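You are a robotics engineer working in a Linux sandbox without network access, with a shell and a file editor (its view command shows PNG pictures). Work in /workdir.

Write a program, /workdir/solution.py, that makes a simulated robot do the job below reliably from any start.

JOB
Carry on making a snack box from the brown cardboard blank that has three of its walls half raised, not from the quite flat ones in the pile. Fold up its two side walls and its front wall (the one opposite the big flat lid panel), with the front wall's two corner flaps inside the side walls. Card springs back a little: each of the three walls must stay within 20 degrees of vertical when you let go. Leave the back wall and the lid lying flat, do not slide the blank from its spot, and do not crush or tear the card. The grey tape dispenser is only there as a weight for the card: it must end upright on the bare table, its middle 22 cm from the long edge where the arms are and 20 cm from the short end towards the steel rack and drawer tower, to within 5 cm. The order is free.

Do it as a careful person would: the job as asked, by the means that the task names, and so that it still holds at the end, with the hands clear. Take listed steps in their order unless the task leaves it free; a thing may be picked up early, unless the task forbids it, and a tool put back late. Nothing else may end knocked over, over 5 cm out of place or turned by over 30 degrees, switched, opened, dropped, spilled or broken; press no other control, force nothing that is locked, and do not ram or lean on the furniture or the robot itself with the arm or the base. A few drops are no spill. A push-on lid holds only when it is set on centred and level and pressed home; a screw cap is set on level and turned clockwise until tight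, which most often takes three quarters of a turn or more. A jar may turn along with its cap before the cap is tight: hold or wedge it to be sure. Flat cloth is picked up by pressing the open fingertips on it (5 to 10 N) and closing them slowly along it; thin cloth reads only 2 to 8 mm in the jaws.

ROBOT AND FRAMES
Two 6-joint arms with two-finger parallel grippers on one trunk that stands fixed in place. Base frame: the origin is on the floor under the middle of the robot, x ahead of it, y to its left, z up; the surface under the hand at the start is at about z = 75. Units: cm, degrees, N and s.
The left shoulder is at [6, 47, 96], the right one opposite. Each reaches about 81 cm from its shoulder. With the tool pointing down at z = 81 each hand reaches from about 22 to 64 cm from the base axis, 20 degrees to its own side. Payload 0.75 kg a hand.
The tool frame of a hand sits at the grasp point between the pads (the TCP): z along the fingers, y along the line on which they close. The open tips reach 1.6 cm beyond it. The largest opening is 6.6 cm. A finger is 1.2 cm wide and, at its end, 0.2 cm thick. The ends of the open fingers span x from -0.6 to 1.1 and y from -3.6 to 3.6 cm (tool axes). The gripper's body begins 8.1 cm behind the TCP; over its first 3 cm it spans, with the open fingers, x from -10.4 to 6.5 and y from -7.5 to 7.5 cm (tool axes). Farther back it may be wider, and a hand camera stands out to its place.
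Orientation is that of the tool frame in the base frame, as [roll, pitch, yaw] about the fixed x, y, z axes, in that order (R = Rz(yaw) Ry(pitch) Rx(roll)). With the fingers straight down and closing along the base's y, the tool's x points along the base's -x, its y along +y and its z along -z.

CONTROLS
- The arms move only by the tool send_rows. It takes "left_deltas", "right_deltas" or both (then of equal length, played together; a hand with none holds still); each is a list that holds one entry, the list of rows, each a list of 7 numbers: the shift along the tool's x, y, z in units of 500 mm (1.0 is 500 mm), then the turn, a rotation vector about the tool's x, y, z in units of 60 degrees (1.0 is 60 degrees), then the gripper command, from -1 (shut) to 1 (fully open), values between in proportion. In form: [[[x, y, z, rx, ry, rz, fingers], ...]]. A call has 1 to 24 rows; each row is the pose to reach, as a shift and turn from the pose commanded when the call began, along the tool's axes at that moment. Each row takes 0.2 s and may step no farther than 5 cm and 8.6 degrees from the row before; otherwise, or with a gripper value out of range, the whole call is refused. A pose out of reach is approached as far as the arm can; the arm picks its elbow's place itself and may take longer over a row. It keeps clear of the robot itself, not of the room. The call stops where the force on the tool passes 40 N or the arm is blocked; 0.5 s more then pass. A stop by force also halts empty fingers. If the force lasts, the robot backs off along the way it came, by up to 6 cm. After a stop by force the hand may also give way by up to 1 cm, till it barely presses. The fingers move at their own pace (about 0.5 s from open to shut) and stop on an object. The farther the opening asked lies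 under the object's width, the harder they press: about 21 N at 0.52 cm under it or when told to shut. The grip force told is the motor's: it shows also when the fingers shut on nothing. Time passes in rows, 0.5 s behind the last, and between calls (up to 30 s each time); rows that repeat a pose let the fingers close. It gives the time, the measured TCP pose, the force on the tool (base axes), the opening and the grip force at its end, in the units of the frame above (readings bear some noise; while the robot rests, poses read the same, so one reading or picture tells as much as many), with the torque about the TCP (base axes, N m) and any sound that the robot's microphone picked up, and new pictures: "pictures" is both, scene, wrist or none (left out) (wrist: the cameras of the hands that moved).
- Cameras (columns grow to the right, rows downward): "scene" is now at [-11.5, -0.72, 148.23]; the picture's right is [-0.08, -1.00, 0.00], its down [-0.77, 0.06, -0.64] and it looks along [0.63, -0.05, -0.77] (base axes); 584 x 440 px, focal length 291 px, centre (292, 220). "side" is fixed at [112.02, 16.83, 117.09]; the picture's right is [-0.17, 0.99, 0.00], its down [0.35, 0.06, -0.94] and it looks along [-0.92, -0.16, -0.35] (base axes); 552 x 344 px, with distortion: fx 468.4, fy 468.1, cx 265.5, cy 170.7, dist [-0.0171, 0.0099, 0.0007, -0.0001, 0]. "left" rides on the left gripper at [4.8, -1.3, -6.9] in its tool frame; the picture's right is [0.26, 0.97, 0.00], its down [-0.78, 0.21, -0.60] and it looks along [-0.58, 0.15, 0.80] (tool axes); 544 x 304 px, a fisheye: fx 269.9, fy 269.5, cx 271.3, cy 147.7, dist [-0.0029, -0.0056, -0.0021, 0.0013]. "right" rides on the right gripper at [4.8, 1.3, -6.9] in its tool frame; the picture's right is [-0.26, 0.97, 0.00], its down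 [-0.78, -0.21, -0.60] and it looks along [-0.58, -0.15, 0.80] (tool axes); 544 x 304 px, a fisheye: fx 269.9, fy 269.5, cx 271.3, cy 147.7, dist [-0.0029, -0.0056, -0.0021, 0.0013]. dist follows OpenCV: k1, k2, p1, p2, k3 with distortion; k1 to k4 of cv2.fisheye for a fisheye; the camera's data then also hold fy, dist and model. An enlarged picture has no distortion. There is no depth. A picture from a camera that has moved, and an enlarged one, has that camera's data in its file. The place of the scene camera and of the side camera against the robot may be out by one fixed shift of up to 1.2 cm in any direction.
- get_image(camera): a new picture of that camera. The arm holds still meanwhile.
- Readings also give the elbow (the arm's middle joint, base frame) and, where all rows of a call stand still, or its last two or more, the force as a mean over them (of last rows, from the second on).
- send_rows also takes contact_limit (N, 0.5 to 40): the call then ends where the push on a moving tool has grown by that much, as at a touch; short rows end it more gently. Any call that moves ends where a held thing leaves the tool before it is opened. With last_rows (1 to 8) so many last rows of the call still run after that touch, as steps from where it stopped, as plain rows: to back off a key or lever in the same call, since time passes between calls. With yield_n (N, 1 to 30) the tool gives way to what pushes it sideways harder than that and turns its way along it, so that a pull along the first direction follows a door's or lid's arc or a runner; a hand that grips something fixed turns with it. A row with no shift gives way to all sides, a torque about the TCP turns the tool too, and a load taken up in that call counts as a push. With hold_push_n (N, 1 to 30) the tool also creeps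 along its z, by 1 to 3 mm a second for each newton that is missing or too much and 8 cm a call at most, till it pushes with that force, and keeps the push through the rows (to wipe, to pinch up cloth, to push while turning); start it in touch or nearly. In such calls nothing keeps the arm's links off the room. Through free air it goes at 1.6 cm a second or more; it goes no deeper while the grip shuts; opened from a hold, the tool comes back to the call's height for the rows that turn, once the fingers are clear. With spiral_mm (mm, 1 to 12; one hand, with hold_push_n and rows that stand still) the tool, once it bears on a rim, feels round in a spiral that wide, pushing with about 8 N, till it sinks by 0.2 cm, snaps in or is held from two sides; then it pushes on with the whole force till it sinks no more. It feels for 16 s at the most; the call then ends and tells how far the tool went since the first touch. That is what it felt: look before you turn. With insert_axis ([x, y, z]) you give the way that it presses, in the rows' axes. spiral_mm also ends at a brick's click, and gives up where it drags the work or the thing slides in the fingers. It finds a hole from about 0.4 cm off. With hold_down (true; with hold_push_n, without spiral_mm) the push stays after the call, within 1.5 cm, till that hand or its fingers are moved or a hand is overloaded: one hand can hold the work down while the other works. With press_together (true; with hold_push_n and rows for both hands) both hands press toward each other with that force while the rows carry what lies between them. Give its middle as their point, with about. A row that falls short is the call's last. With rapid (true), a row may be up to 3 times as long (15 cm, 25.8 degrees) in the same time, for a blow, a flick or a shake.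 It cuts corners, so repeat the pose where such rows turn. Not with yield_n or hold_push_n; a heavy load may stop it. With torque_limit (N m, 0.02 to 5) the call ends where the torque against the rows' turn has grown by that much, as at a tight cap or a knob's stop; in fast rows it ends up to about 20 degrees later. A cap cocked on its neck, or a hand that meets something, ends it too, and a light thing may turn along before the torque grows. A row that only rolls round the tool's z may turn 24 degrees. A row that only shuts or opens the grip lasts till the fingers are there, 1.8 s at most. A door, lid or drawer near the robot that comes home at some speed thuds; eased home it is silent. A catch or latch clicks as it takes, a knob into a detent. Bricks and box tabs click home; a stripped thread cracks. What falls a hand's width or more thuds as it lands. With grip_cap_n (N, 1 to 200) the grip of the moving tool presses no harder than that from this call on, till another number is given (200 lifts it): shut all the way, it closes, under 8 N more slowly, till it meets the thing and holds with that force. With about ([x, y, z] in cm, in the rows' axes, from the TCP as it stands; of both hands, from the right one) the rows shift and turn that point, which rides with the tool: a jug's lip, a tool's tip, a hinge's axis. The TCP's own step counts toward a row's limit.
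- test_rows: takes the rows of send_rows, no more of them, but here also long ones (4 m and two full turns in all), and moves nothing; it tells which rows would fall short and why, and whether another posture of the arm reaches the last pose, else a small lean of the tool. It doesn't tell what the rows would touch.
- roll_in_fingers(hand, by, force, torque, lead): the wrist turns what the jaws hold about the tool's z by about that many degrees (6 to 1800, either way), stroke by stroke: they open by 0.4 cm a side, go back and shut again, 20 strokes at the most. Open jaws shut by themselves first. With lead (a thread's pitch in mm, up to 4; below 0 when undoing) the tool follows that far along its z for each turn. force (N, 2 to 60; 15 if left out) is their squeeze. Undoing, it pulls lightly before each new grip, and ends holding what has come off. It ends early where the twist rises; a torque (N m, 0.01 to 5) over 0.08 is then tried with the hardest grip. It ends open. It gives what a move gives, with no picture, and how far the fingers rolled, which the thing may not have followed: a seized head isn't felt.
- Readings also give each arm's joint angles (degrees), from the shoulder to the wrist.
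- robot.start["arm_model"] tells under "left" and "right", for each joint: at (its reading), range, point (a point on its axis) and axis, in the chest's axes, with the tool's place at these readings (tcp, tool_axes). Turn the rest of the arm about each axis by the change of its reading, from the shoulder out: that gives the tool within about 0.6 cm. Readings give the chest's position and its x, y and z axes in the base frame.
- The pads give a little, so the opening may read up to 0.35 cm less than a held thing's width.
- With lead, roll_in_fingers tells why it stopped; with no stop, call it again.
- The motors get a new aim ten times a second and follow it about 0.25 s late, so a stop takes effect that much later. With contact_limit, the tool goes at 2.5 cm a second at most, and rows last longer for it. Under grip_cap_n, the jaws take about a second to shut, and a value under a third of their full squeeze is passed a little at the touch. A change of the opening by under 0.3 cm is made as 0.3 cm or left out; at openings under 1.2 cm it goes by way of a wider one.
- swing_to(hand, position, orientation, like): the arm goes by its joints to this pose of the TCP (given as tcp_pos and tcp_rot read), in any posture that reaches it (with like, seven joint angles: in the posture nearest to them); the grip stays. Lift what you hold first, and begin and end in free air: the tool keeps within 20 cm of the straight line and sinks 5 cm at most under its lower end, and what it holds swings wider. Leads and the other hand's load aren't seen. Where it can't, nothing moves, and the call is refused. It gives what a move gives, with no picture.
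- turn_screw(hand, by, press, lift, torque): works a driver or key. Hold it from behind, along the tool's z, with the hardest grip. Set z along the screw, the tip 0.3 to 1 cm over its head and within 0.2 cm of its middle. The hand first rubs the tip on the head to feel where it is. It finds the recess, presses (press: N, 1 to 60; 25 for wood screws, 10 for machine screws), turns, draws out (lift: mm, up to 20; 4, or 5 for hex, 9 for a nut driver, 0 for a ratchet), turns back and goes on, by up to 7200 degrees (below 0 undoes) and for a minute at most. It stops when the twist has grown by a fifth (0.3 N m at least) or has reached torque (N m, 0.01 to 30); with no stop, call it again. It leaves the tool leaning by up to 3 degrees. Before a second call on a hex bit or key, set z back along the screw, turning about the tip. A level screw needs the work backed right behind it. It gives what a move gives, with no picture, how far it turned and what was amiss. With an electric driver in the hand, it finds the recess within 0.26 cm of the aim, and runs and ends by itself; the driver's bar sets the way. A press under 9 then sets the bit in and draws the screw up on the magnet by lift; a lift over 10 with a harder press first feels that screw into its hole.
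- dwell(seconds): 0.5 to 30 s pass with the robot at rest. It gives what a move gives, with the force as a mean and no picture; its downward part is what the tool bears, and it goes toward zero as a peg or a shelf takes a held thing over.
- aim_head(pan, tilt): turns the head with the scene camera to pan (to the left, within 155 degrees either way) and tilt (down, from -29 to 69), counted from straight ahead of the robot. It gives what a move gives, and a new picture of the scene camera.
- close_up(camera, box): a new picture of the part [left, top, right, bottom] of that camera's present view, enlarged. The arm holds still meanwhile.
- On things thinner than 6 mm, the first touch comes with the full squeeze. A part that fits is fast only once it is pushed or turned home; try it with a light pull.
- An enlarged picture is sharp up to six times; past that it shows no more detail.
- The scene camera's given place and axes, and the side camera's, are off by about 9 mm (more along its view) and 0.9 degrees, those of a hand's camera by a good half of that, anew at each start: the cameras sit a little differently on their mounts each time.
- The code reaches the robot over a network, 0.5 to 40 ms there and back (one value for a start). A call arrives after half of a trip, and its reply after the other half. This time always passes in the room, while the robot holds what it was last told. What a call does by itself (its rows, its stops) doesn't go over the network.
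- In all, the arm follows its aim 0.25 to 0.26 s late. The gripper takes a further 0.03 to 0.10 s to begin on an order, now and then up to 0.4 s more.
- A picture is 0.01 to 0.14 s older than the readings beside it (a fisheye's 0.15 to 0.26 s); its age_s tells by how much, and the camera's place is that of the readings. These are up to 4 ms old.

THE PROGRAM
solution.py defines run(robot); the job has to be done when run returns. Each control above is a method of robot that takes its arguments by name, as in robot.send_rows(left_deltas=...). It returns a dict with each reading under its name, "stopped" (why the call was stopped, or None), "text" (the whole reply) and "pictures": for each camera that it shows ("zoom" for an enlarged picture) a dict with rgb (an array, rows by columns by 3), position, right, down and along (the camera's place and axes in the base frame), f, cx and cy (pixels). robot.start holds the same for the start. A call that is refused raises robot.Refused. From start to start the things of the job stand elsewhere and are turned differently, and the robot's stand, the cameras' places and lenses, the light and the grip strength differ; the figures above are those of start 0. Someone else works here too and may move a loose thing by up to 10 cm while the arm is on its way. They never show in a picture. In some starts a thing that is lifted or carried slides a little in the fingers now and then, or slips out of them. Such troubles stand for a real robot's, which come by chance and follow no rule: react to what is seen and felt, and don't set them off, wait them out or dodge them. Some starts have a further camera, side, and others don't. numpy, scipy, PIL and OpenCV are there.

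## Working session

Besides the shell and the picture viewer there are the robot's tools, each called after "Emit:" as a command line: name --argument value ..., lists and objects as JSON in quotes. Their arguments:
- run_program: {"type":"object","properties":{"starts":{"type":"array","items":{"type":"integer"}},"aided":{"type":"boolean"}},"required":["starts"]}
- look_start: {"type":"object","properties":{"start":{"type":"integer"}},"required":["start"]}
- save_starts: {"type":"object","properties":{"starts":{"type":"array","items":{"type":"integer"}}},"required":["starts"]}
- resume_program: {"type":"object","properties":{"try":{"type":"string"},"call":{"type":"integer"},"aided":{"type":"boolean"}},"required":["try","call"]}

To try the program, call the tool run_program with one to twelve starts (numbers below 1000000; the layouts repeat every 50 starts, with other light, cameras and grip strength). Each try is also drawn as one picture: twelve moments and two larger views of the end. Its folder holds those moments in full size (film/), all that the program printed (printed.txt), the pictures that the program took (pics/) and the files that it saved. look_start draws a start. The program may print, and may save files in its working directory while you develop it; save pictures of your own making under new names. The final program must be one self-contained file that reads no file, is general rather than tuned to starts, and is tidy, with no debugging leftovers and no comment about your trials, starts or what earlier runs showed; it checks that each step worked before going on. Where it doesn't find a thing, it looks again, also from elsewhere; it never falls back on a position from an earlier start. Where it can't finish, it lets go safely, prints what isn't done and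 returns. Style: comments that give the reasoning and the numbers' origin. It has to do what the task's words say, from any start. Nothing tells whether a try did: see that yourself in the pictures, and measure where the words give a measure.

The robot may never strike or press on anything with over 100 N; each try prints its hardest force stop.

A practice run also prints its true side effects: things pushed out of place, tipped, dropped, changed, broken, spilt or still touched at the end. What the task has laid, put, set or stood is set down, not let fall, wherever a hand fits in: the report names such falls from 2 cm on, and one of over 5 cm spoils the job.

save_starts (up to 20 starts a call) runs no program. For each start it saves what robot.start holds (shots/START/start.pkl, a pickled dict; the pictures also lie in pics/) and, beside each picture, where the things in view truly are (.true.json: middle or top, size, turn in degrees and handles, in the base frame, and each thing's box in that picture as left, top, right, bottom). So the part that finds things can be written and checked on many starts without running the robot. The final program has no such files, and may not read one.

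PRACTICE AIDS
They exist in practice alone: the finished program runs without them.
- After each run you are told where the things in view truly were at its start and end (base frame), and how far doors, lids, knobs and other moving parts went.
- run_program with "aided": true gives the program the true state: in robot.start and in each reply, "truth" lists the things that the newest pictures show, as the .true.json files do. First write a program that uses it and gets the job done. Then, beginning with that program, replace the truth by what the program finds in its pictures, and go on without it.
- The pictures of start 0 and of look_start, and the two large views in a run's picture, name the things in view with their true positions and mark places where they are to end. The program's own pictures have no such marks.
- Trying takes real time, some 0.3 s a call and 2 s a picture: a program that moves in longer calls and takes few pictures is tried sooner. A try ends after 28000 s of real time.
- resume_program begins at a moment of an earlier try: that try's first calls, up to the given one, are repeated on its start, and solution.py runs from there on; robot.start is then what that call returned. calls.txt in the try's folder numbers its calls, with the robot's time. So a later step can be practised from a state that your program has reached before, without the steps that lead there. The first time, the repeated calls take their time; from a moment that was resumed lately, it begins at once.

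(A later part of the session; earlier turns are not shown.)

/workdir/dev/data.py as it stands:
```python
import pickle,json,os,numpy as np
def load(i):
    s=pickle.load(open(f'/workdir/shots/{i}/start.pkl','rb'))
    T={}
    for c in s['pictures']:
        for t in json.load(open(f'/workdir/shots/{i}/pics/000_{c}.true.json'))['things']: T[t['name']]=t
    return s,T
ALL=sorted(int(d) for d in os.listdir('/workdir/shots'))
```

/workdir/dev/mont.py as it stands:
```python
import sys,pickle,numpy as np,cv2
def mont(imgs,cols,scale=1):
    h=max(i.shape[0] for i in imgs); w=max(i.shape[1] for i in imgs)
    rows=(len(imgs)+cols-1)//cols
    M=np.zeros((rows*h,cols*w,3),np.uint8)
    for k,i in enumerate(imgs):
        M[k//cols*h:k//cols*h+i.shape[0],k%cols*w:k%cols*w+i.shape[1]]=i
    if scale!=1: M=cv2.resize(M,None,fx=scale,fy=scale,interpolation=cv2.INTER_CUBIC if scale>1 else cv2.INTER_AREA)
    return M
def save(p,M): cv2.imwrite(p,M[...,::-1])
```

View /workdir/view/a.png

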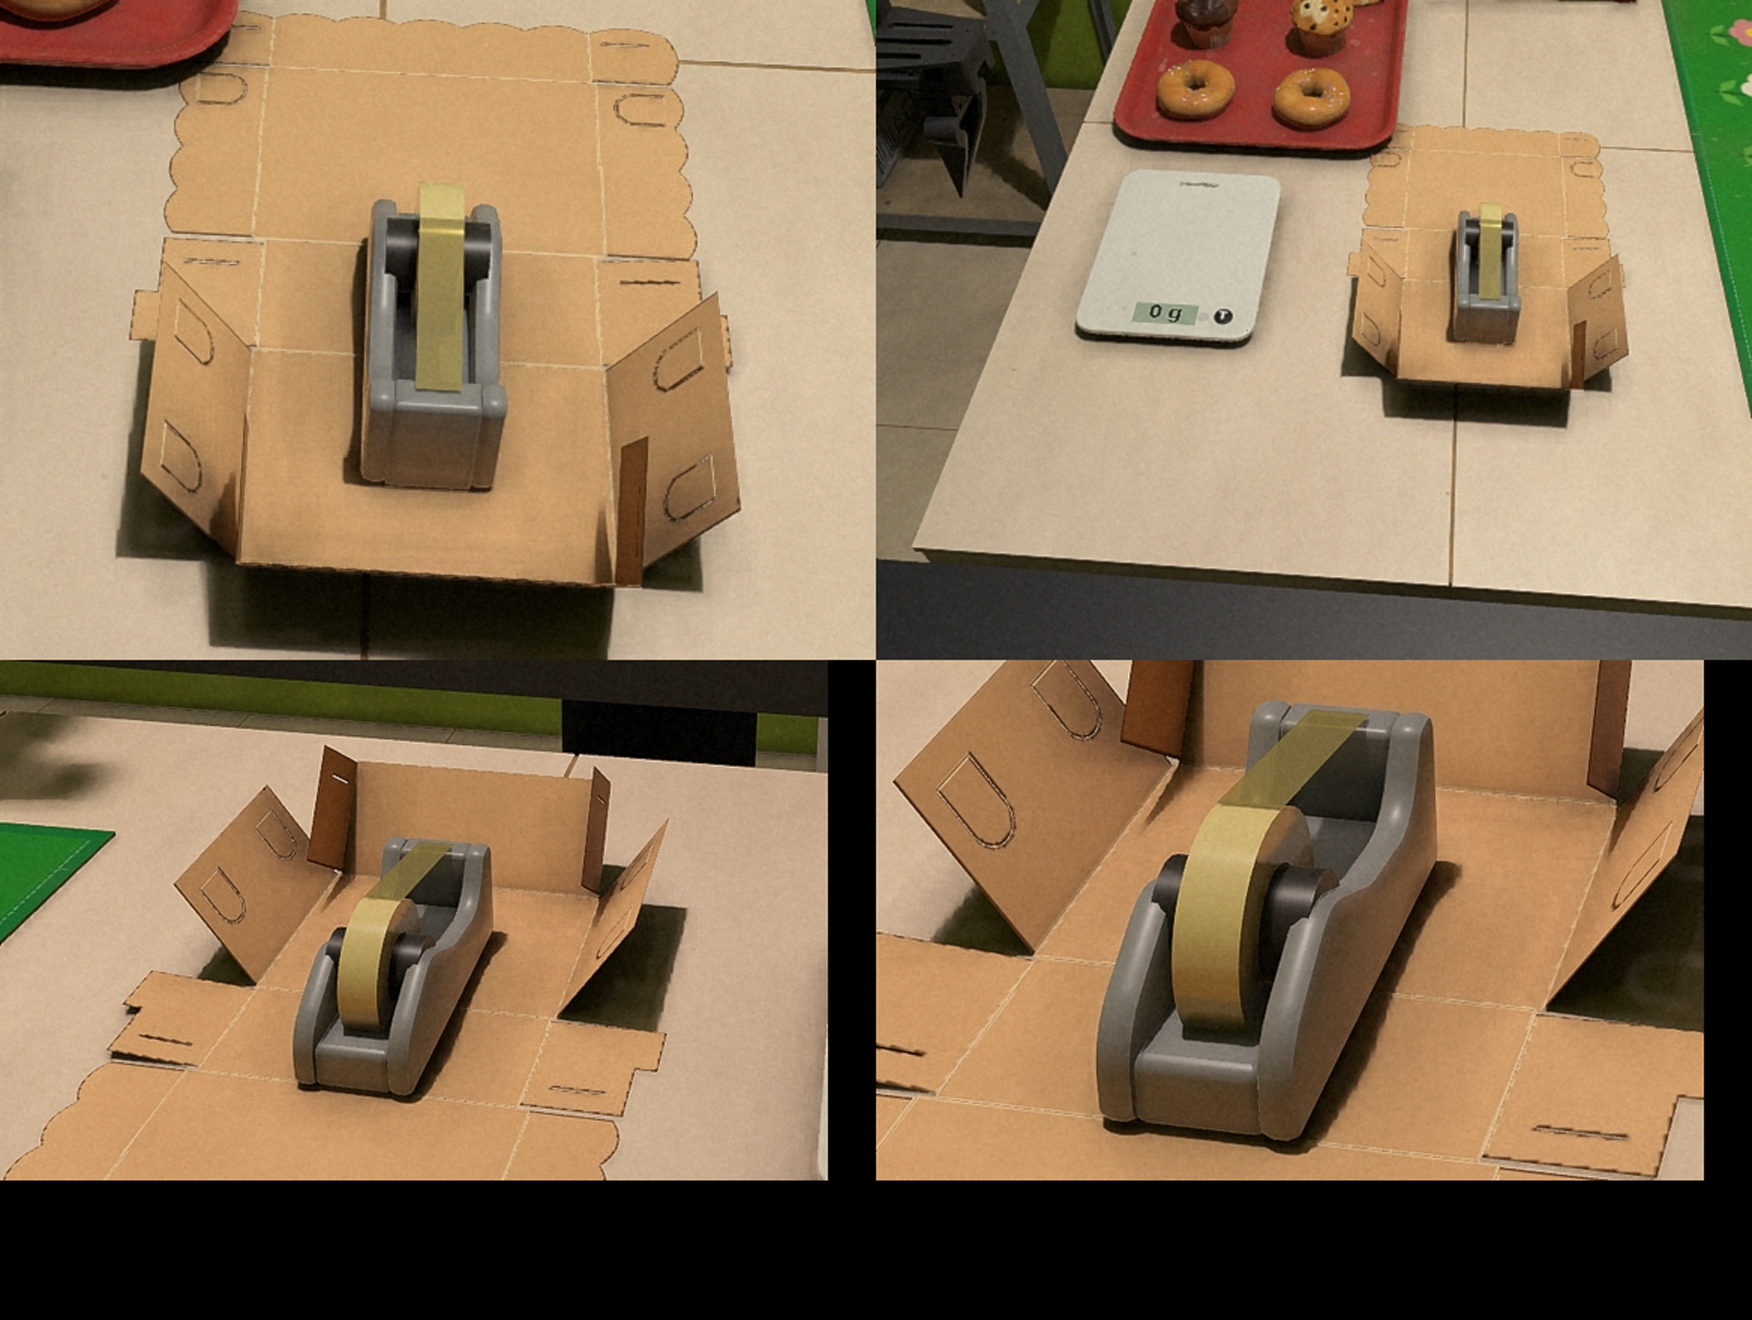

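View /workdir/view/b.png

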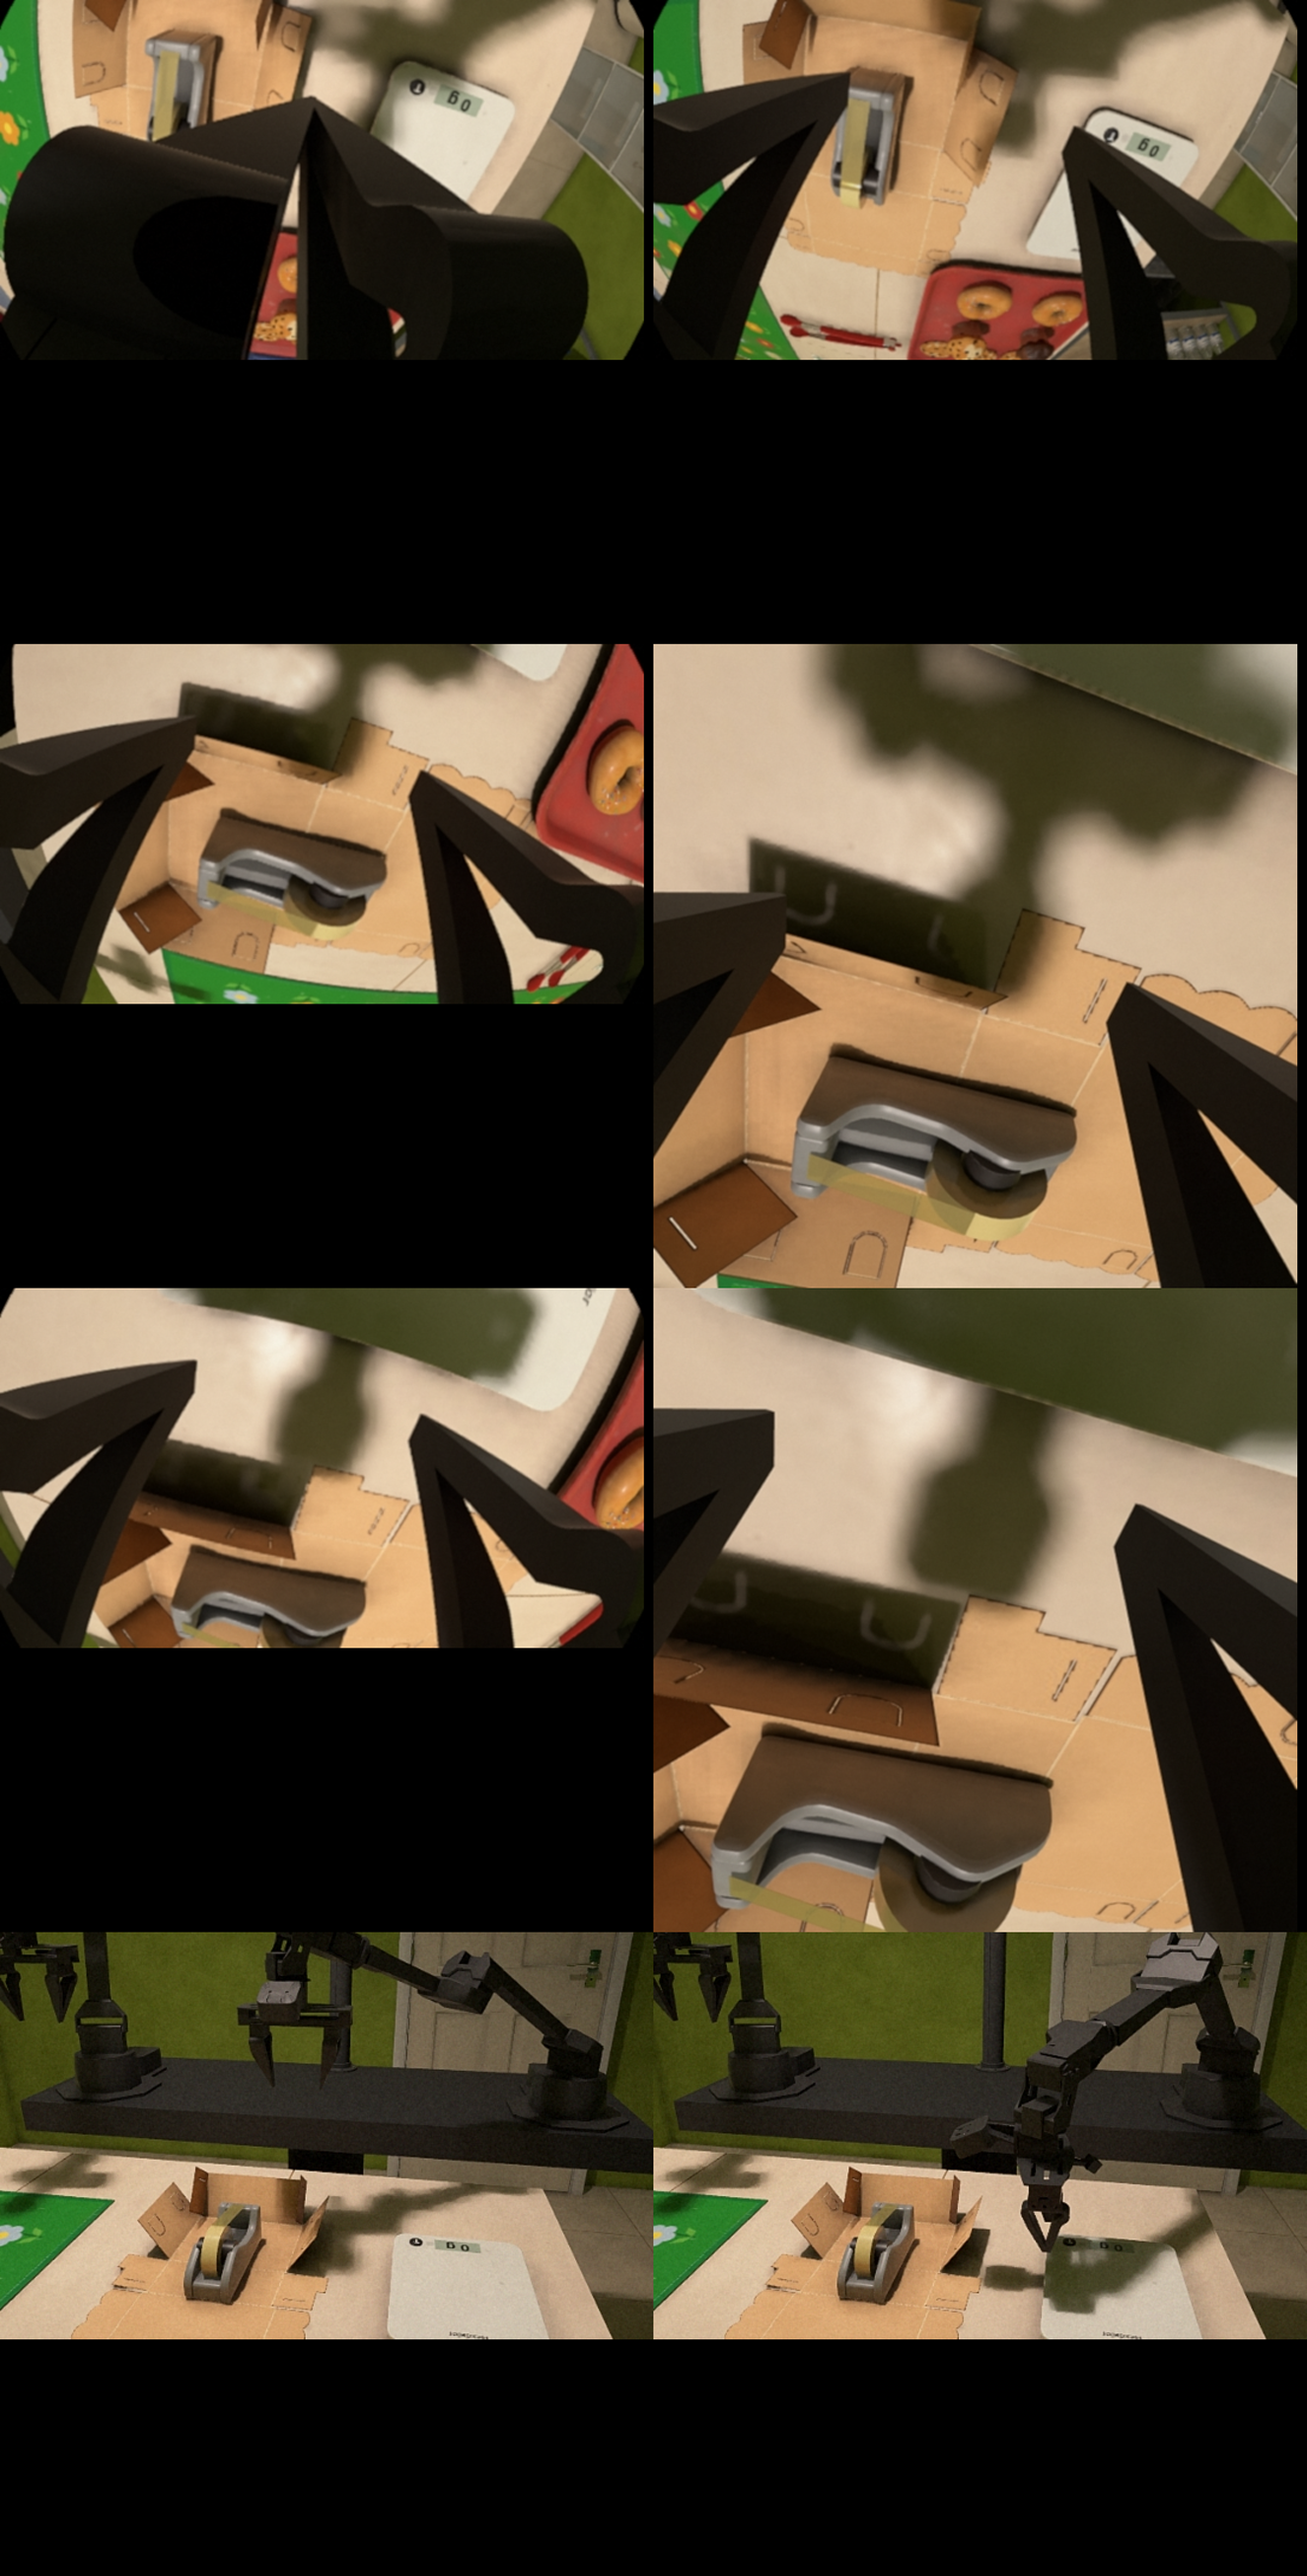

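```bash
cd /workdir; cat > dev/explib.py <<'E'
import numpy as np, pickle, cv2
from scipy.spatial.transform import Rotation as Rot, Slerp
np.set_printoptions(suppress=True,precision=2,linewidth=200)
def RM(rpy): return Rot.from_euler('xyz',rpy,degrees=True).as_matrix()
DOWN=RM([180,0,180])
def Rz(a): return Rot.from_euler('z',a,degrees=True).as_matrix()
def Ry(a): return Rot.from_euler('y',a,degrees=True).as_matrix()
def Rx(a): return Rot.from_euler('x',a,degrees=True).as_matrix()
def lean(head,tilt): return Rz(head)@Ry(-tilt)@DOWN
class B:
    def __init__(s,robot):
        s.r=robot; s.last=robot.start; s.g={h:(1.0 if robot.start[h+'_finger_gap']>6 else -1.0) for h in('left','right')}
        s.cmd={h:(s.pose(h)[0],DOWN if robot.start['time_s']<0.1 else s.pose(h)[1]) for h in s.g}
    def pose(s,h): return np.array(s.last[h+'_tcp_pos']),RM(s.last[h+'_tcp_rot'])
    def upd(s,r):
        if 'left_tcp_pos' in r: s.last=r
        return r
    def rows(s,h,poses,**kw):
        for i in range(0,len(poses),24):
            p,R=s.cmd[h]
            rows=[[*map(float,R.T@(q-p)/50),*map(float,Rot.from_matrix(R.T@Q).as_rotvec(degrees=True)/60),s.g[h]] for q,Q in poses[i:i+24]]
            r=s.upd(s.r.send_rows(**{h+'_deltas':[rows]},**kw))
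            s.cmd[h]=poses[i:i+24][-1]
            if r['stopped']: s.cmd[h]=s.pose(h); print(r['text']); break
        return r
    def move(s,h,tp=None,tR=None,g=None,step=3.0,quiet=False,**kw):
        p,R=s.cmd[h]; tp=p if tp is None else np.array(tp,float); tR=R if tR is None else tR
        if g is not None: s.g[h]=g
        w=Rot.from_matrix(R.T@tR).as_rotvec()
        n=max(2,int(np.ceil(np.linalg.norm(tp-p)/step)),int(np.ceil(np.degrees(np.linalg.norm(w))/8)))
        r=s.rows(h,[(p+(tp-p)*k/n,R@Rot.from_rotvec(w*k/n).as_matrix()) for k in range(1,n+1)],**kw)
        if not quiet: s.show(h)
        return r
    def show(s,h):
        r=s.last; q,Q=s.pose(h); tp,tR=s.cmd[h]
        print('mv',h,tp,'err',q-tp,Rot.from_matrix(Q@tR.T).as_rotvec(degrees=True).round(1),'F',r[h+'_force'],'gap',r[h+'_finger_gap'],r['stopped'] or '')
    def keep(s,name,r):
        pickle.dump({'reply':r,'last':{k:v for k,v in s.last.items() if k!='pictures'}},open(name+'.pkl','wb'))
        return r
    def img(s,cam,name): return s.keep(name,s.r.get_image(camera=cam))
    def zoom(s,cam,box,name): return s.keep(name,s.r.close_up(camera=cam,box=[int(b) for b in box]))
def proj(c,P):
    d=np.array(P,float)-c['position']
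    return np.array([c['cx']+c['f']*(d@c['right'])/(d@c['along']),c['cy']+c['f']*(d@c['down'])/(d@c['along'])])
def angles(r):
    T={t['name']:t for t in r.get('truth') or []}
    o=[f"{k}={T[n]['now']}" for k,n in [('F','front wall'),('L','left wall'),('R','right wall'),('fl','front left corner flap'),('fr','front right corner flap'),('tl','front left locking tongue'),('tr','front right locking tongue')] if n in T]
    o+=[f"{k}={T[n]['centre']},{T[n]['yaw']},{T[n]['tilt']}" for k,n in [('box','half-folded box'),('disp','tape dispenser'),('scale','kitchen scale')] if n in T]
    return ' '.join(o)+' '+' '.join(l for l in r['text'].split('\n') if 'sound' in l or 'heard' in l)
E
cat > dev/e2.py <<'E'
def run(robot):
    b=B(robot)
    b.move('left',[35,25,100],DOWN)
    R=lean(0,25); z=R[:,2]
    def tip(p): return np.array(p)-1.6*z
    b.move('right',tip([35,-5,90]),R,-1)
    b.move('right',tip([35,-5,80]),R,-1)
    k=0
    for x in [40,41,42,43,44]:
        r=b.move('right',tip([x,-5,80]),step=0.5); print('   nopic',angles(r))
        r=b.zoom('side',[90,150,300,340],f'p{k}'); print('   push',angles(r)); k+=1
        b.move('right',tip([37,-5,80]),step=1)
        r=b.zoom('side',[90,150,300,340],f'p{k}'); print('   free',angles(r)); k+=1
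    robot.dwell(seconds=20)
    r=b.zoom('side',[90,150,300,340],f'p{k}'); print('   free',angles(r)); k+=1
    b.move('right',tip([35,-5,90]))
    R=lean(60,25); z=R[:,2]
    b.move('right',tip([48,-21,88]),R)
    b.move('right',tip([48,-21,79.7]),R)
    for y in [-15,-14,-13,-12,-11]:
        r=b.move('right',tip([48,y,79.7]),step=0.5)
        r=b.zoom('side',[90,150,300,340],f'p{k}'); print('   push',angles(r)); k+=1
        b.move('right',tip([48,-19,79.7]),step=1)
        r=b.zoom('side',[90,150,300,340],f'p{k}'); print('   free',angles(r)); k+=1
    b.move('right',tip([44,-21,90]),R)
E
cat dev/explib.py dev/e2.py > solution.py
```

```text
(no output)
```

Emit:
run_program --starts '[0]' --aided true

```text
start 0: the program ran to its end; ended at 79 s after 49 calls; force stops 0; side effects: none; picture: runs/006_start0/film.png
truly, at the start (base frame, cm): left wall middle [48.0, 4.9, 77.7], turned to 55.2 degrees (shut 90.0, open 0.0); right wall middle [48.0, -14.9, 77.7], turned to 54.9 degrees (shut 90.0, open 0.0); front wall middle [40.0, -5.0, 77.9], turned to 55.2 degrees (shut 90.0, open 0.0); tape dispenser middle [54.0, -5.0, 78.7], turned 0.0 degrees; packing table's front top [38.0, 7.0, 75.0], turned -90.0 degrees; front right corner flap middle [42.4, -12.8, 79.6], turned to 90.0 degrees (shut 90.0, open 0.0); front right locking tongue middle [44.5, -15.5, 78.6], turned to -0.0 degrees (shut 25.0, open 0.0); front left locking tongue middle [44.5, 5.5, 78.7], turned to -0.0 degrees (shut 25.0, open 0.0); front left corner flap middle [42.4, 2.8, 79.6], turned to 90.0 degrees (shut 90.0, open 0.0); back right locking tongue middle [51.5, -15.5, 78.6], turned to -0.0 degrees (shut 25.0, open 0.0); kitchen scale tare button middle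 [46.6, 19.5, 76.9], slid to -0.0 (shut 0.0, open 0.2); back left locking tongue middle [51.5, 5.5, 78.7], turned to -0.0 degrees (shut 25.0, open 0.0); half-folded box middle [48.0, -5.0, 75.0], turned 180.0 degrees; back right corner flap middle [57.3, -15.5, 75.3], turned to 4.7 degrees (shut 90.0, open 0.0); kitchen scale middle [55.2, 25.0, 75.9], turned -90.0 degrees; back left corner flap middle [57.3, 5.5, 75.0], turned to 0.0 degrees (shut 90.0, open 0.0)
truly, at the end (base frame, cm): left wall middle [49.1, 3.4, 77.7], turned to 54.8 degrees (shut 90.0, open 0.0); right wall middle [50.1, -12.9, 77.9], turned to 118.3 degrees (shut 90.0, open 0.0); front wall middle [42.6, -6.9, 78.3], turned to 71.2 degrees (shut 90.0, open 0.0); tape dispenser middle [55.7, -6.1, 78.7], turned 4.0 degrees; packing table's front top [38.0, 7.0, 75.0], turned -90.0 degrees; front right locking tongue middle [46.5, -12.6, 78.9], turned to 0.8 degrees (shut 25.0, open 0.0); front right corner flap middle [44.4, -12.2, 78.9], turned to 147.7 degrees (shut 90.0, open 0.0); back right locking tongue middle [53.5, -12.2, 78.9], turned to -0.0 degrees (shut 25.0, open 0.0); half-folded box middle [49.7, -6.5, 75.0], turned -176.0 degrees; back right corner flap middle [59.6, -16.4, 75.2], turned to 2.4 degrees (shut 90.0, open 0.0); front left corner flap middle [44.8, 1.1, 79.3], turned to 90.0 degrees (shut 90.0, open 0.0); kitchen scale tare button middle [46.6, 19.5, 76.9], slid to -0.0 (shut 0.0, open 0.2); back wall middle [59.2, -5.9, 75.0], turned to 0.0 degrees (shut 90.0, open 0.0); front left locking tongue middle [45.5, 3.8, 78.6], turned to -0.0 degrees (shut 25.0, open 0.0); back left locking tongue middle [52.5, 4.2, 78.6], turned to -0.0 degrees (shut 25.0, open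 0.0); right lid skirt middle [69.0, -15.9, 75.1], turned to 0.0 degrees (shut 90.0, open 0.0)
truly, parts that move: left wall turns from 90 (shut) to 0 (open) degrees: 55.2 at the start, 54.8 to 55.2 on the way, 54.8 at the end; right wall turns from 90 (shut) to 0 (open) degrees: 54.9 at the start, 54.3 to 126.5 on the way, 118.3 at the end; front wall turns from 90 (shut) to 0 (open) degrees: 55.2 at the start, 55.2 to 91.3 on the way, 71.2 at the end; front right corner flap turns from 90 (shut) to 0 (open) degrees: 90 at the start, 90 to 155.2 on the way, 147.7 at the end; front right locking tongue turns from 25 (shut) to 0 (open) degrees: -0 at the start, -0 to 0.8 on the way, 0.8 at the end; front left locking tongue turns from 25 (shut) to 0 (open) degrees: -0 at the start, -0 to -0 on the way, -0 at the end; front left corner flap turns from 90 (shut) to 0 (open) degrees: 90 at the start, 90 to 90 on the way, 90 at the end; back right locking tongue turns from 25 (shut) to 0 (open) degrees: -0 at the start, -0 to -0 on the way, -0 at the end
-6.9, -0.8] gap 0.0 
mv right [ 47.66 -21.59  81.15] err [0.07 0.19 0.91] [ 0.3 -0.1  0.1] F [2.2, 1.2, 5.7] gap 0.0 
mv right [ 47.66 -15.59  81.15] err [-0.01 -0.15  0.35] [ 0.1  0.2 -0.3] F [-13.5, -9.0, 2.5] gap 0.0 
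   push F=83.4 L=54.9 R=88.5 fl=90.0 fr=90.0 tl=-0.0 tr=-0.0 box=[49.7, -6.5, 75.0],-176.0,0 disp=[55.7, -6.1, 78.7],4.0,0 
mv right [ 47.66 -19.59  81.15] err [-0.53  0.01 -1.22] [-0.7  1.9  0.1] F [14.6, 8.9, -7.5] gap 0.0 
   free F=83.4 L=54.9 R=79.9 fl=90.0 fr=90.0 tl=-0.0 tr=-0.0 box=[49.7, -6.5, 75.0],-176.0,0 disp=[55.7, -6.1, 78.7],4.0,0 
mv right [ 47.66 -14.59  81.15] err [-0.15 -0.31  0.4 ] [-0.1  0.3 -0.4] F [-12.2, -9.4, 2.3] gap 0.0 
   push F=81.7 L=54.9 R=95.4 fl=90.0 fr=118.2 tl=-0.0 tr=-0.0 box=[49.7, -6.5, 75.0],-176.0,0 disp=[55.7, -6.1, 78.7],4.0,0 
mv right [ 47.66 -19.59  81.15] err [-0.54 -0.01 -1.15] [-0.8  2.   0.2] F [14.0, 8.0, -6.9] gap 0.0 
   free F=81.3 L=54.9 R=87.1 fl=90.0 fr=108.2 tl=-0.0 tr=-0.0 box=[49.7, -6.5, 75.0],-176.0,0 disp=[55.7, -6.1, 78.7],4.0,0 
mv right [ 47.66 -13.59  81.15] err [-0.05 -0.19  0.37] [-0.2  0.3 -0.2] F [-13.3, -10.4, 2.7] gap 0.0 
   push F=74.1 L=54.9 R=107.2 fl=90.0 fr=136.4 tl=-0.0 tr=-0.0 box=[49.7, -6.5, 75.0],-176.0,0 disp=[55.7, -6.1, 78.7],4.0,0 
mv right [ 47.66 -19.59  81.15] err [-0.41 -0.03 -1.28] [-0.9  2.   0.2] F [15.0, 9.4, -6.6] gap 0.0 
   free F=73.4 L=54.9 R=98.8 fl=90.0 fr=127.3 tl=-0.0 tr=-0.0 box=[49.7, -6.5, 75.0],-176.0,0 disp=[55.7, -6.1, 78.7],4.0,0 
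mv right [ 47.66 -12.59  81.15] err [-0.03 -0.23  0.37] [-0.1  0.3 -0.2] F [-14.0, -11.0, 2.4] gap 0.0 
   push F=72.3 L=54.9 R=116.8 fl=90.0 fr=147.4 tl=-0.0 tr=-0.0 box=[49.7, -6.5, 75.0],-176.0,0 disp=[55.7, -6.1, 78.7],4.0,0 
mv right [ 47.66 -19.59  81.15] err [-0.57  0.06 -1.17] [-0.8  2.   0.2] F [14.7, 9.1, -6.8] gap 0.0 
   free F=71.3 L=54.8 R=109.3 fl=90.0 fr=139.0 tl=-0.0 tr=-0.0 box=[49.7, -6.5, 75.0],-176.0,0 disp=[55.7, -6.1, 78.7],4.0,0 
mv right [ 47.66 -11.59  81.15] err [-0.04 -0.14  0.29] [-0.2  0.3 -0.2] F [-13.5, -11.5, 2.9] gap 0.0 
   push F=71.0 L=54.8 R=126.5 fl=90.0 fr=155.2 tl=-0.0 tr=-0.0 box=[49.7, -6.5, 75.0],-176.0,0 disp=[55.7, -6.1, 78.7],4.0,0 
mv right [ 47.66 -19.59  81.15] err [-0.43  0.12 -1.27] [-0.9  2.   0.2] F [14.7, 8.4, -6.3] gap 0.0 
   free F=71.2 L=54.8 R=118.3 fl=90.0 fr=147.7 tl=-0.0 tr=0.8 box=[49.7, -6.5, 75.0],-176.0,0 disp=[55.7, -6.1, 78.7],4.0,0 
mv right [ 43.66 -21.59  91.45] err [ 0.05  0.1  -0.72] [-0.5  1.2 -0. ] F [13.1, 7.6, -4.6] gap 0.0
```

```bash
cd /workdir; head -36 runs/006_start0/printed.txt; python3 -c "
import sys,glob; sys.path.insert(0,'dev')
from mont import *
d='runs/006_start0'
def g(n): return list(pickle.load(open(f'{d}/{n}.pkl','rb'))['reply']['pictures'].values())[0]['rgb']
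save('view/a.png',mont([g(f'p{n}') for n in [0,2,4,6,8,11,13,15,19]],3,0.9))
"
```

```text
mv left [ 35.  25. 100.] err [ 0.21 -0.12 -0.25] [ 0.7  0.9 -0.1] F [12.9, -10.4, 1.6] gap 6.61 
mv right [34.32 -5.   91.45] err [-0.16 -0.25  0.32] [-0.4  0.6 -0.1] F [-7.8, -13.4, 0.9] gap 0.0 
mv right [34.32 -5.   81.45] err [0.06 0.3  0.76] [ 0.3 -0.1  0.2] F [0.1, 2.5, 5.9] gap 0.0 
mv right [39.32 -5.   81.45] err [-0.18  0.05  0.67] [ 0.3 -0.2  0.3] F [-10.1, -14.5, 6.1] gap 0.0 
   nopic F=74.8 L=55.2 R=54.9 fl=90.0 fr=90.0 tl=-0.0 tr=-0.0 box=[48.0, -5.0, 75.0],180.0,0 disp=[54.0, -5.0, 78.7],0.0,0 
   push F=74.8 L=55.2 R=54.9 fl=90.0 fr=90.0 tl=-0.0 tr=-0.0 box=[48.0, -5.0, 75.0],180.0,0 disp=[54.0, -5.0, 78.7],0.0,0 
mv right [36.32 -5.   81.45] err [ 0.06 -0.25 -0.82] [-1.3  0.7  0. ] F [3.1, 4.5, -4.3] gap 0.0 
   free F=56.6 L=55.2 R=54.9 fl=90.0 fr=90.0 tl=-0.0 tr=-0.0 box=[48.0, -5.0, 75.0],180.0,0 disp=[54.0, -5.0, 78.7],0.0,0 
mv right [40.32 -5.   81.45] err [-0.13  0.    0.28] [-0.4  0.1  0.2] F [-9.9, -15.4, 3.0] gap 0.0 
   nopic F=83.7 L=55.1 R=54.9 fl=90.0 fr=90.0 tl=-0.0 tr=-0.0 box=[48.0, -5.0, 75.0],180.0,0 disp=[54.0, -5.0, 78.7],0.0,0 
   push F=83.7 L=55.1 R=54.9 fl=90.0 fr=90.0 tl=-0.0 tr=-0.0 box=[48.0, -5.0, 75.0],180.0,0 disp=[54.0, -5.0, 78.7],0.0,0 
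mv right [36.32 -5.   81.45] err [-0.09 -0.47 -1.35] [-2.2  1.  -0.2] F [9.5, 17.1, -6.4] gap 0.0 
   free F=75.7 L=55.1 R=54.8 fl=90.0 fr=90.0 tl=-0.0 tr=-0.0 box=[48.0, -5.0, 75.0],180.0,0 disp=[54.0, -5.0, 78.7],0.0,0 
mv right [41.32 -5.   81.45] err [-0.42  0.13  0.26] [-0.4  0.3  0.3] F [-13.0, -16.3, 3.8] gap 0.0 
   nopic F=91.3 L=55.1 R=54.8 fl=90.0 fr=90.0 tl=-0.0 tr=-0.0 box=[48.0, -5.0, 75.0],180.0,0 disp=[54.0, -5.0, 78.7],0.0,0 
   push F=91.3 L=55.1 R=54.8 fl=90.0 fr=90.0 tl=-0.0 tr=-0.0 box=[48.0, -5.0, 75.0],180.0,0 disp=[54.0, -5.0, 78.7],0.0,0 
mv right [36.32 -5.   81.45] err [-0.01 -0.49 -1.44] [-2.2  1.  -0.1] F [9.0, 16.3, -6.4] gap 0.0 
   free F=83.1 L=55.1 R=54.8 fl=90.0 fr=90.0 tl=-0.0 tr=-0.0 box=[48.0, -5.0, 75.0],180.0,0 disp=[54.0, -5.0, 78.7],0.0,0 
mv right [42.32 -5.   81.45] err [-1.04  0.32  0.08] [-0.4  0.7  0.6] F [-16.7, -15.1, 1.6] gap 0.0 
   nopic F=91.3 L=55.0 R=54.4 fl=90.0 fr=90.0 tl=-0.0 tr=-0.0 box=[48.4, -5.3, 75.1],-179.0,0 disp=[54.4, -5.2, 78.7],1.0,0 
   push F=91.3 L=55.0 R=54.4 fl=90.0 fr=90.0 tl=-0.0 tr=-0.0 box=[48.4, -5.3, 75.1],-179.0,0 disp=[54.4, -5.2, 78.7],1.0,0 
mv right [36.32 -5.   81.45] err [ 0.05 -0.5  -1.34] [-2.2  1.  -0.1] F [8.5, 17.3, -7.4] gap 0.0 
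   free F=83.3 L=54.9 R=54.4 fl=90.0 fr=90.0 tl=-0.0 tr=-0.0 box=[48.4, -5.3, 75.0],-179.0,0 disp=[54.4, -5.2, 78.7],1.0,0 
mv right [43.32 -5.   81.45] err [-0.82  0.28  0.06] [-0.5  0.6  0.6] F [-15.9, -15.1, 2.0] gap 0.0 
   nopic F=91.3 L=54.9 R=54.3 fl=90.0 fr=90.0 tl=-0.0 tr=-0.0 box=[49.7, -6.5, 75.0],-176.0,0 disp=[55.7, -6.1, 78.7],4.0,0 
   push F=91.3 L=54.9 R=54.3 fl=90.0 fr=90.0 tl=-0.0 tr=-0.0 box=[49.7, -6.5, 75.0],-176.0,0 disp=[55.7, -6.1, 78.7],4.0,0 
mv right [36.32 -5.   81.45] err [-0.01 -0.46 -1.39] [-2.2  1.  -0.1] F [8.5, 18.3, -7.2] gap 0.0 
   free F=83.5 L=54.9 R=54.3 fl=90.0 fr=90.0 tl=-0.0 tr=-0.0 box=[49.7, -6.5, 75.0],-176.0,0 disp=[55.7, -6.1, 78.7],4.0,0 
   free F=83.5 L=54.9 R=54.3 fl=90.0 fr=90.0 tl=-0.0 tr=-0.0 box=[49.7, -6.5, 75.0],-176.0,0 disp=[55.7, -6.1, 78.7],4.0,0 
mv right [34.32 -5.   91.45] err [ 0.04 -0.35 -1.85] [-2.4  1.  -0.1] F [1.3, -0.8, -8.1] gap 0.0 
mv right [ 47.66 -21.59  89.45] err [-0.47 -0.03  0.31] [-0.1  0.2 -0.2] F [-13.3, -6.9, -0.8] gap 0.0 
mv right [ 47.66 -21.59  81.15] err [0.07 0.19 0.91] [ 0.3 -0.1  0.1] F [2.2, 1.2, 5.7] gap 0.0 
mv right [ 47.66 -15.59  81.15] err [-0.01 -0.15  0.35] [ 0.1  0.2 -0.3] F [-13.5, -9.0, 2.5] gap 0.0 
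   push F=83.4 L=54.9 R=88.5 fl=90.0 fr=90.0 tl=-0.0 tr=-0.0 box=[49.7, -6.5, 75.0],-176.0,0 disp=[55.7, -6.1, 78.7],4.0,0 
mv right [ 47.66 -19.59  81.15] err [-0.53  0.01 -1.22] [-0.7  1.9  0.1] F [14.6, 8.9, -7.5] gap 0.0 
   free F=83.4 L=54.9 R=79.9 fl=90.0 fr=90.0 tl=-0.0 tr=-0.0 box=[49.7, -6.5, 75.0],-176.0,0 disp=[55.7, -6.1, 78.7],4.0,0 
```

View /workdir/view/a.png

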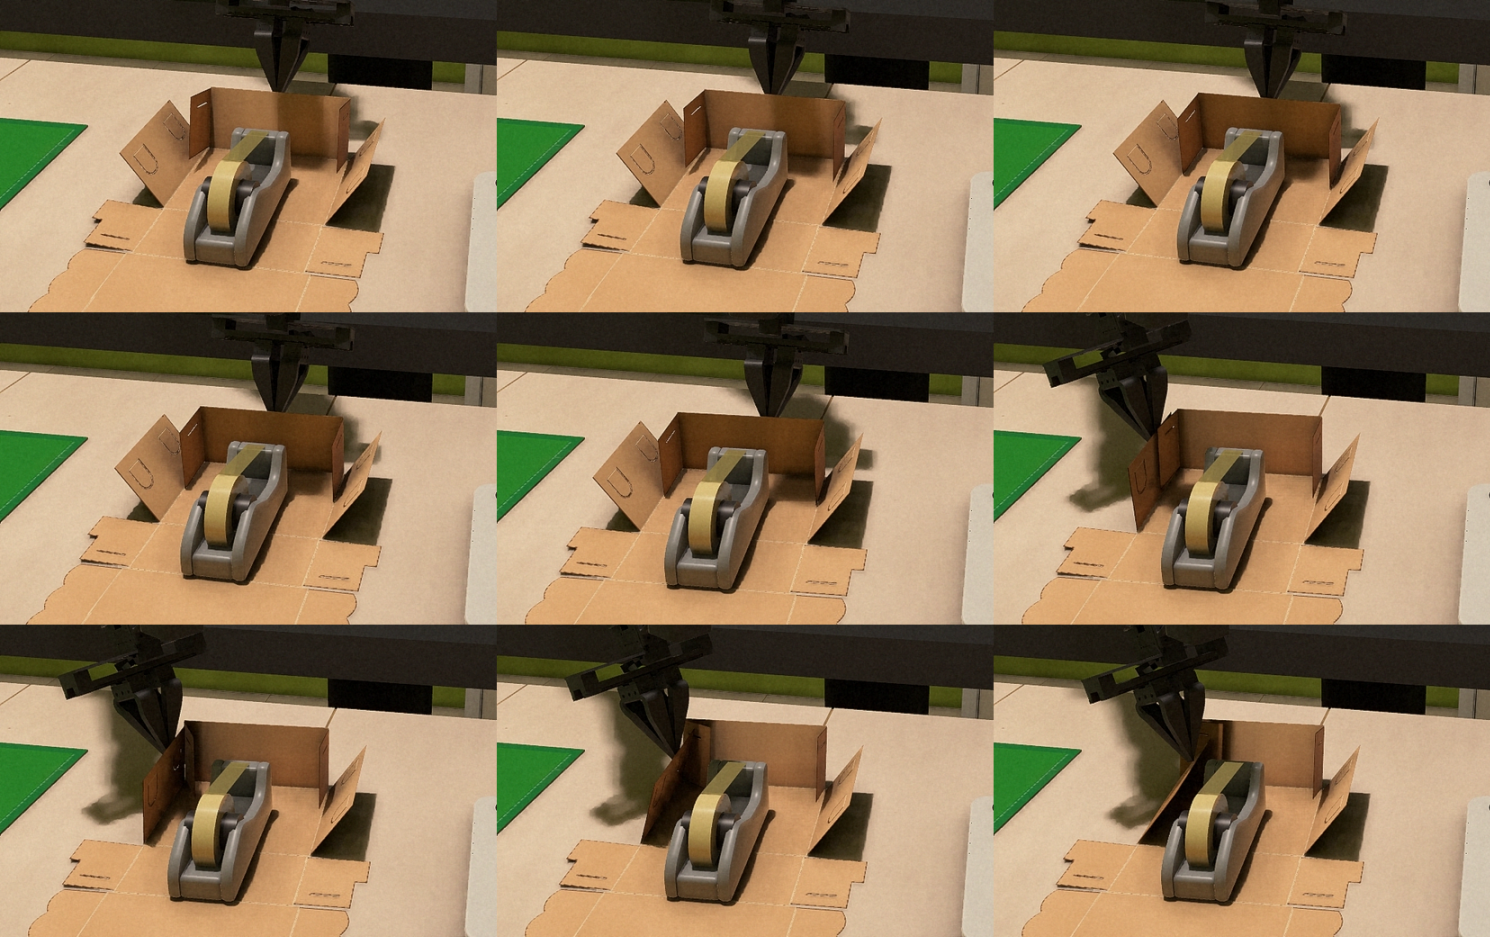

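```bash
cd /workdir
cat > dev/e3.py <<'E'
def run(robot):
    b=B(robot); rng=np.random.default_rng(1); log=[]
    def rec(h,tag):
        r=b.last; log.append((h,tag,b.cmd[h],{k:v for k,v in r.items() if k not in('pictures','truth','text')}))
    rec('left','start'); rec('right','start')
    for h,sg in(('right',-1),('left',1)):
        c=np.array([42,sg*14,90.]); R0=lean(0,25)
        b.move(h,c,R0,quiet=True); rec(h,'big')
        for i in range(25):
            R=Rot.from_rotvec(rng.uniform(-12,12,3),degrees=True).as_matrix()@R0
            b.move(h,c+rng.uniform(-1,1,3)*[6,6,3],R,quiet=True,step=rng.choice([0.5,3])); rec(h,'big')
            if i%5==0:
                b.upd(robot.dwell(seconds=1)); rec(h,'dwell')
                b.upd(robot.dwell(seconds=3)); rec(h,'dwell')
        b.move(h,c,R0,quiet=True); rec(h,'big')
        for ax in range(3):
          for d in [0.3]*7+[-0.3]*10:
            p=b.cmd[h][0].copy(); p[ax]+=d
            b.move(h,p,quiet=True); rec(h,'small')
        b.move(h,[35,sg*35,100],DOWN,quiet=True); rec(h,'big')
    pickle.dump((robot.start['arm_model'],log),open('log.pkl','wb'))
E
cat dev/explib.py dev/e3.py > solution.py
```

```text
(no output)
```

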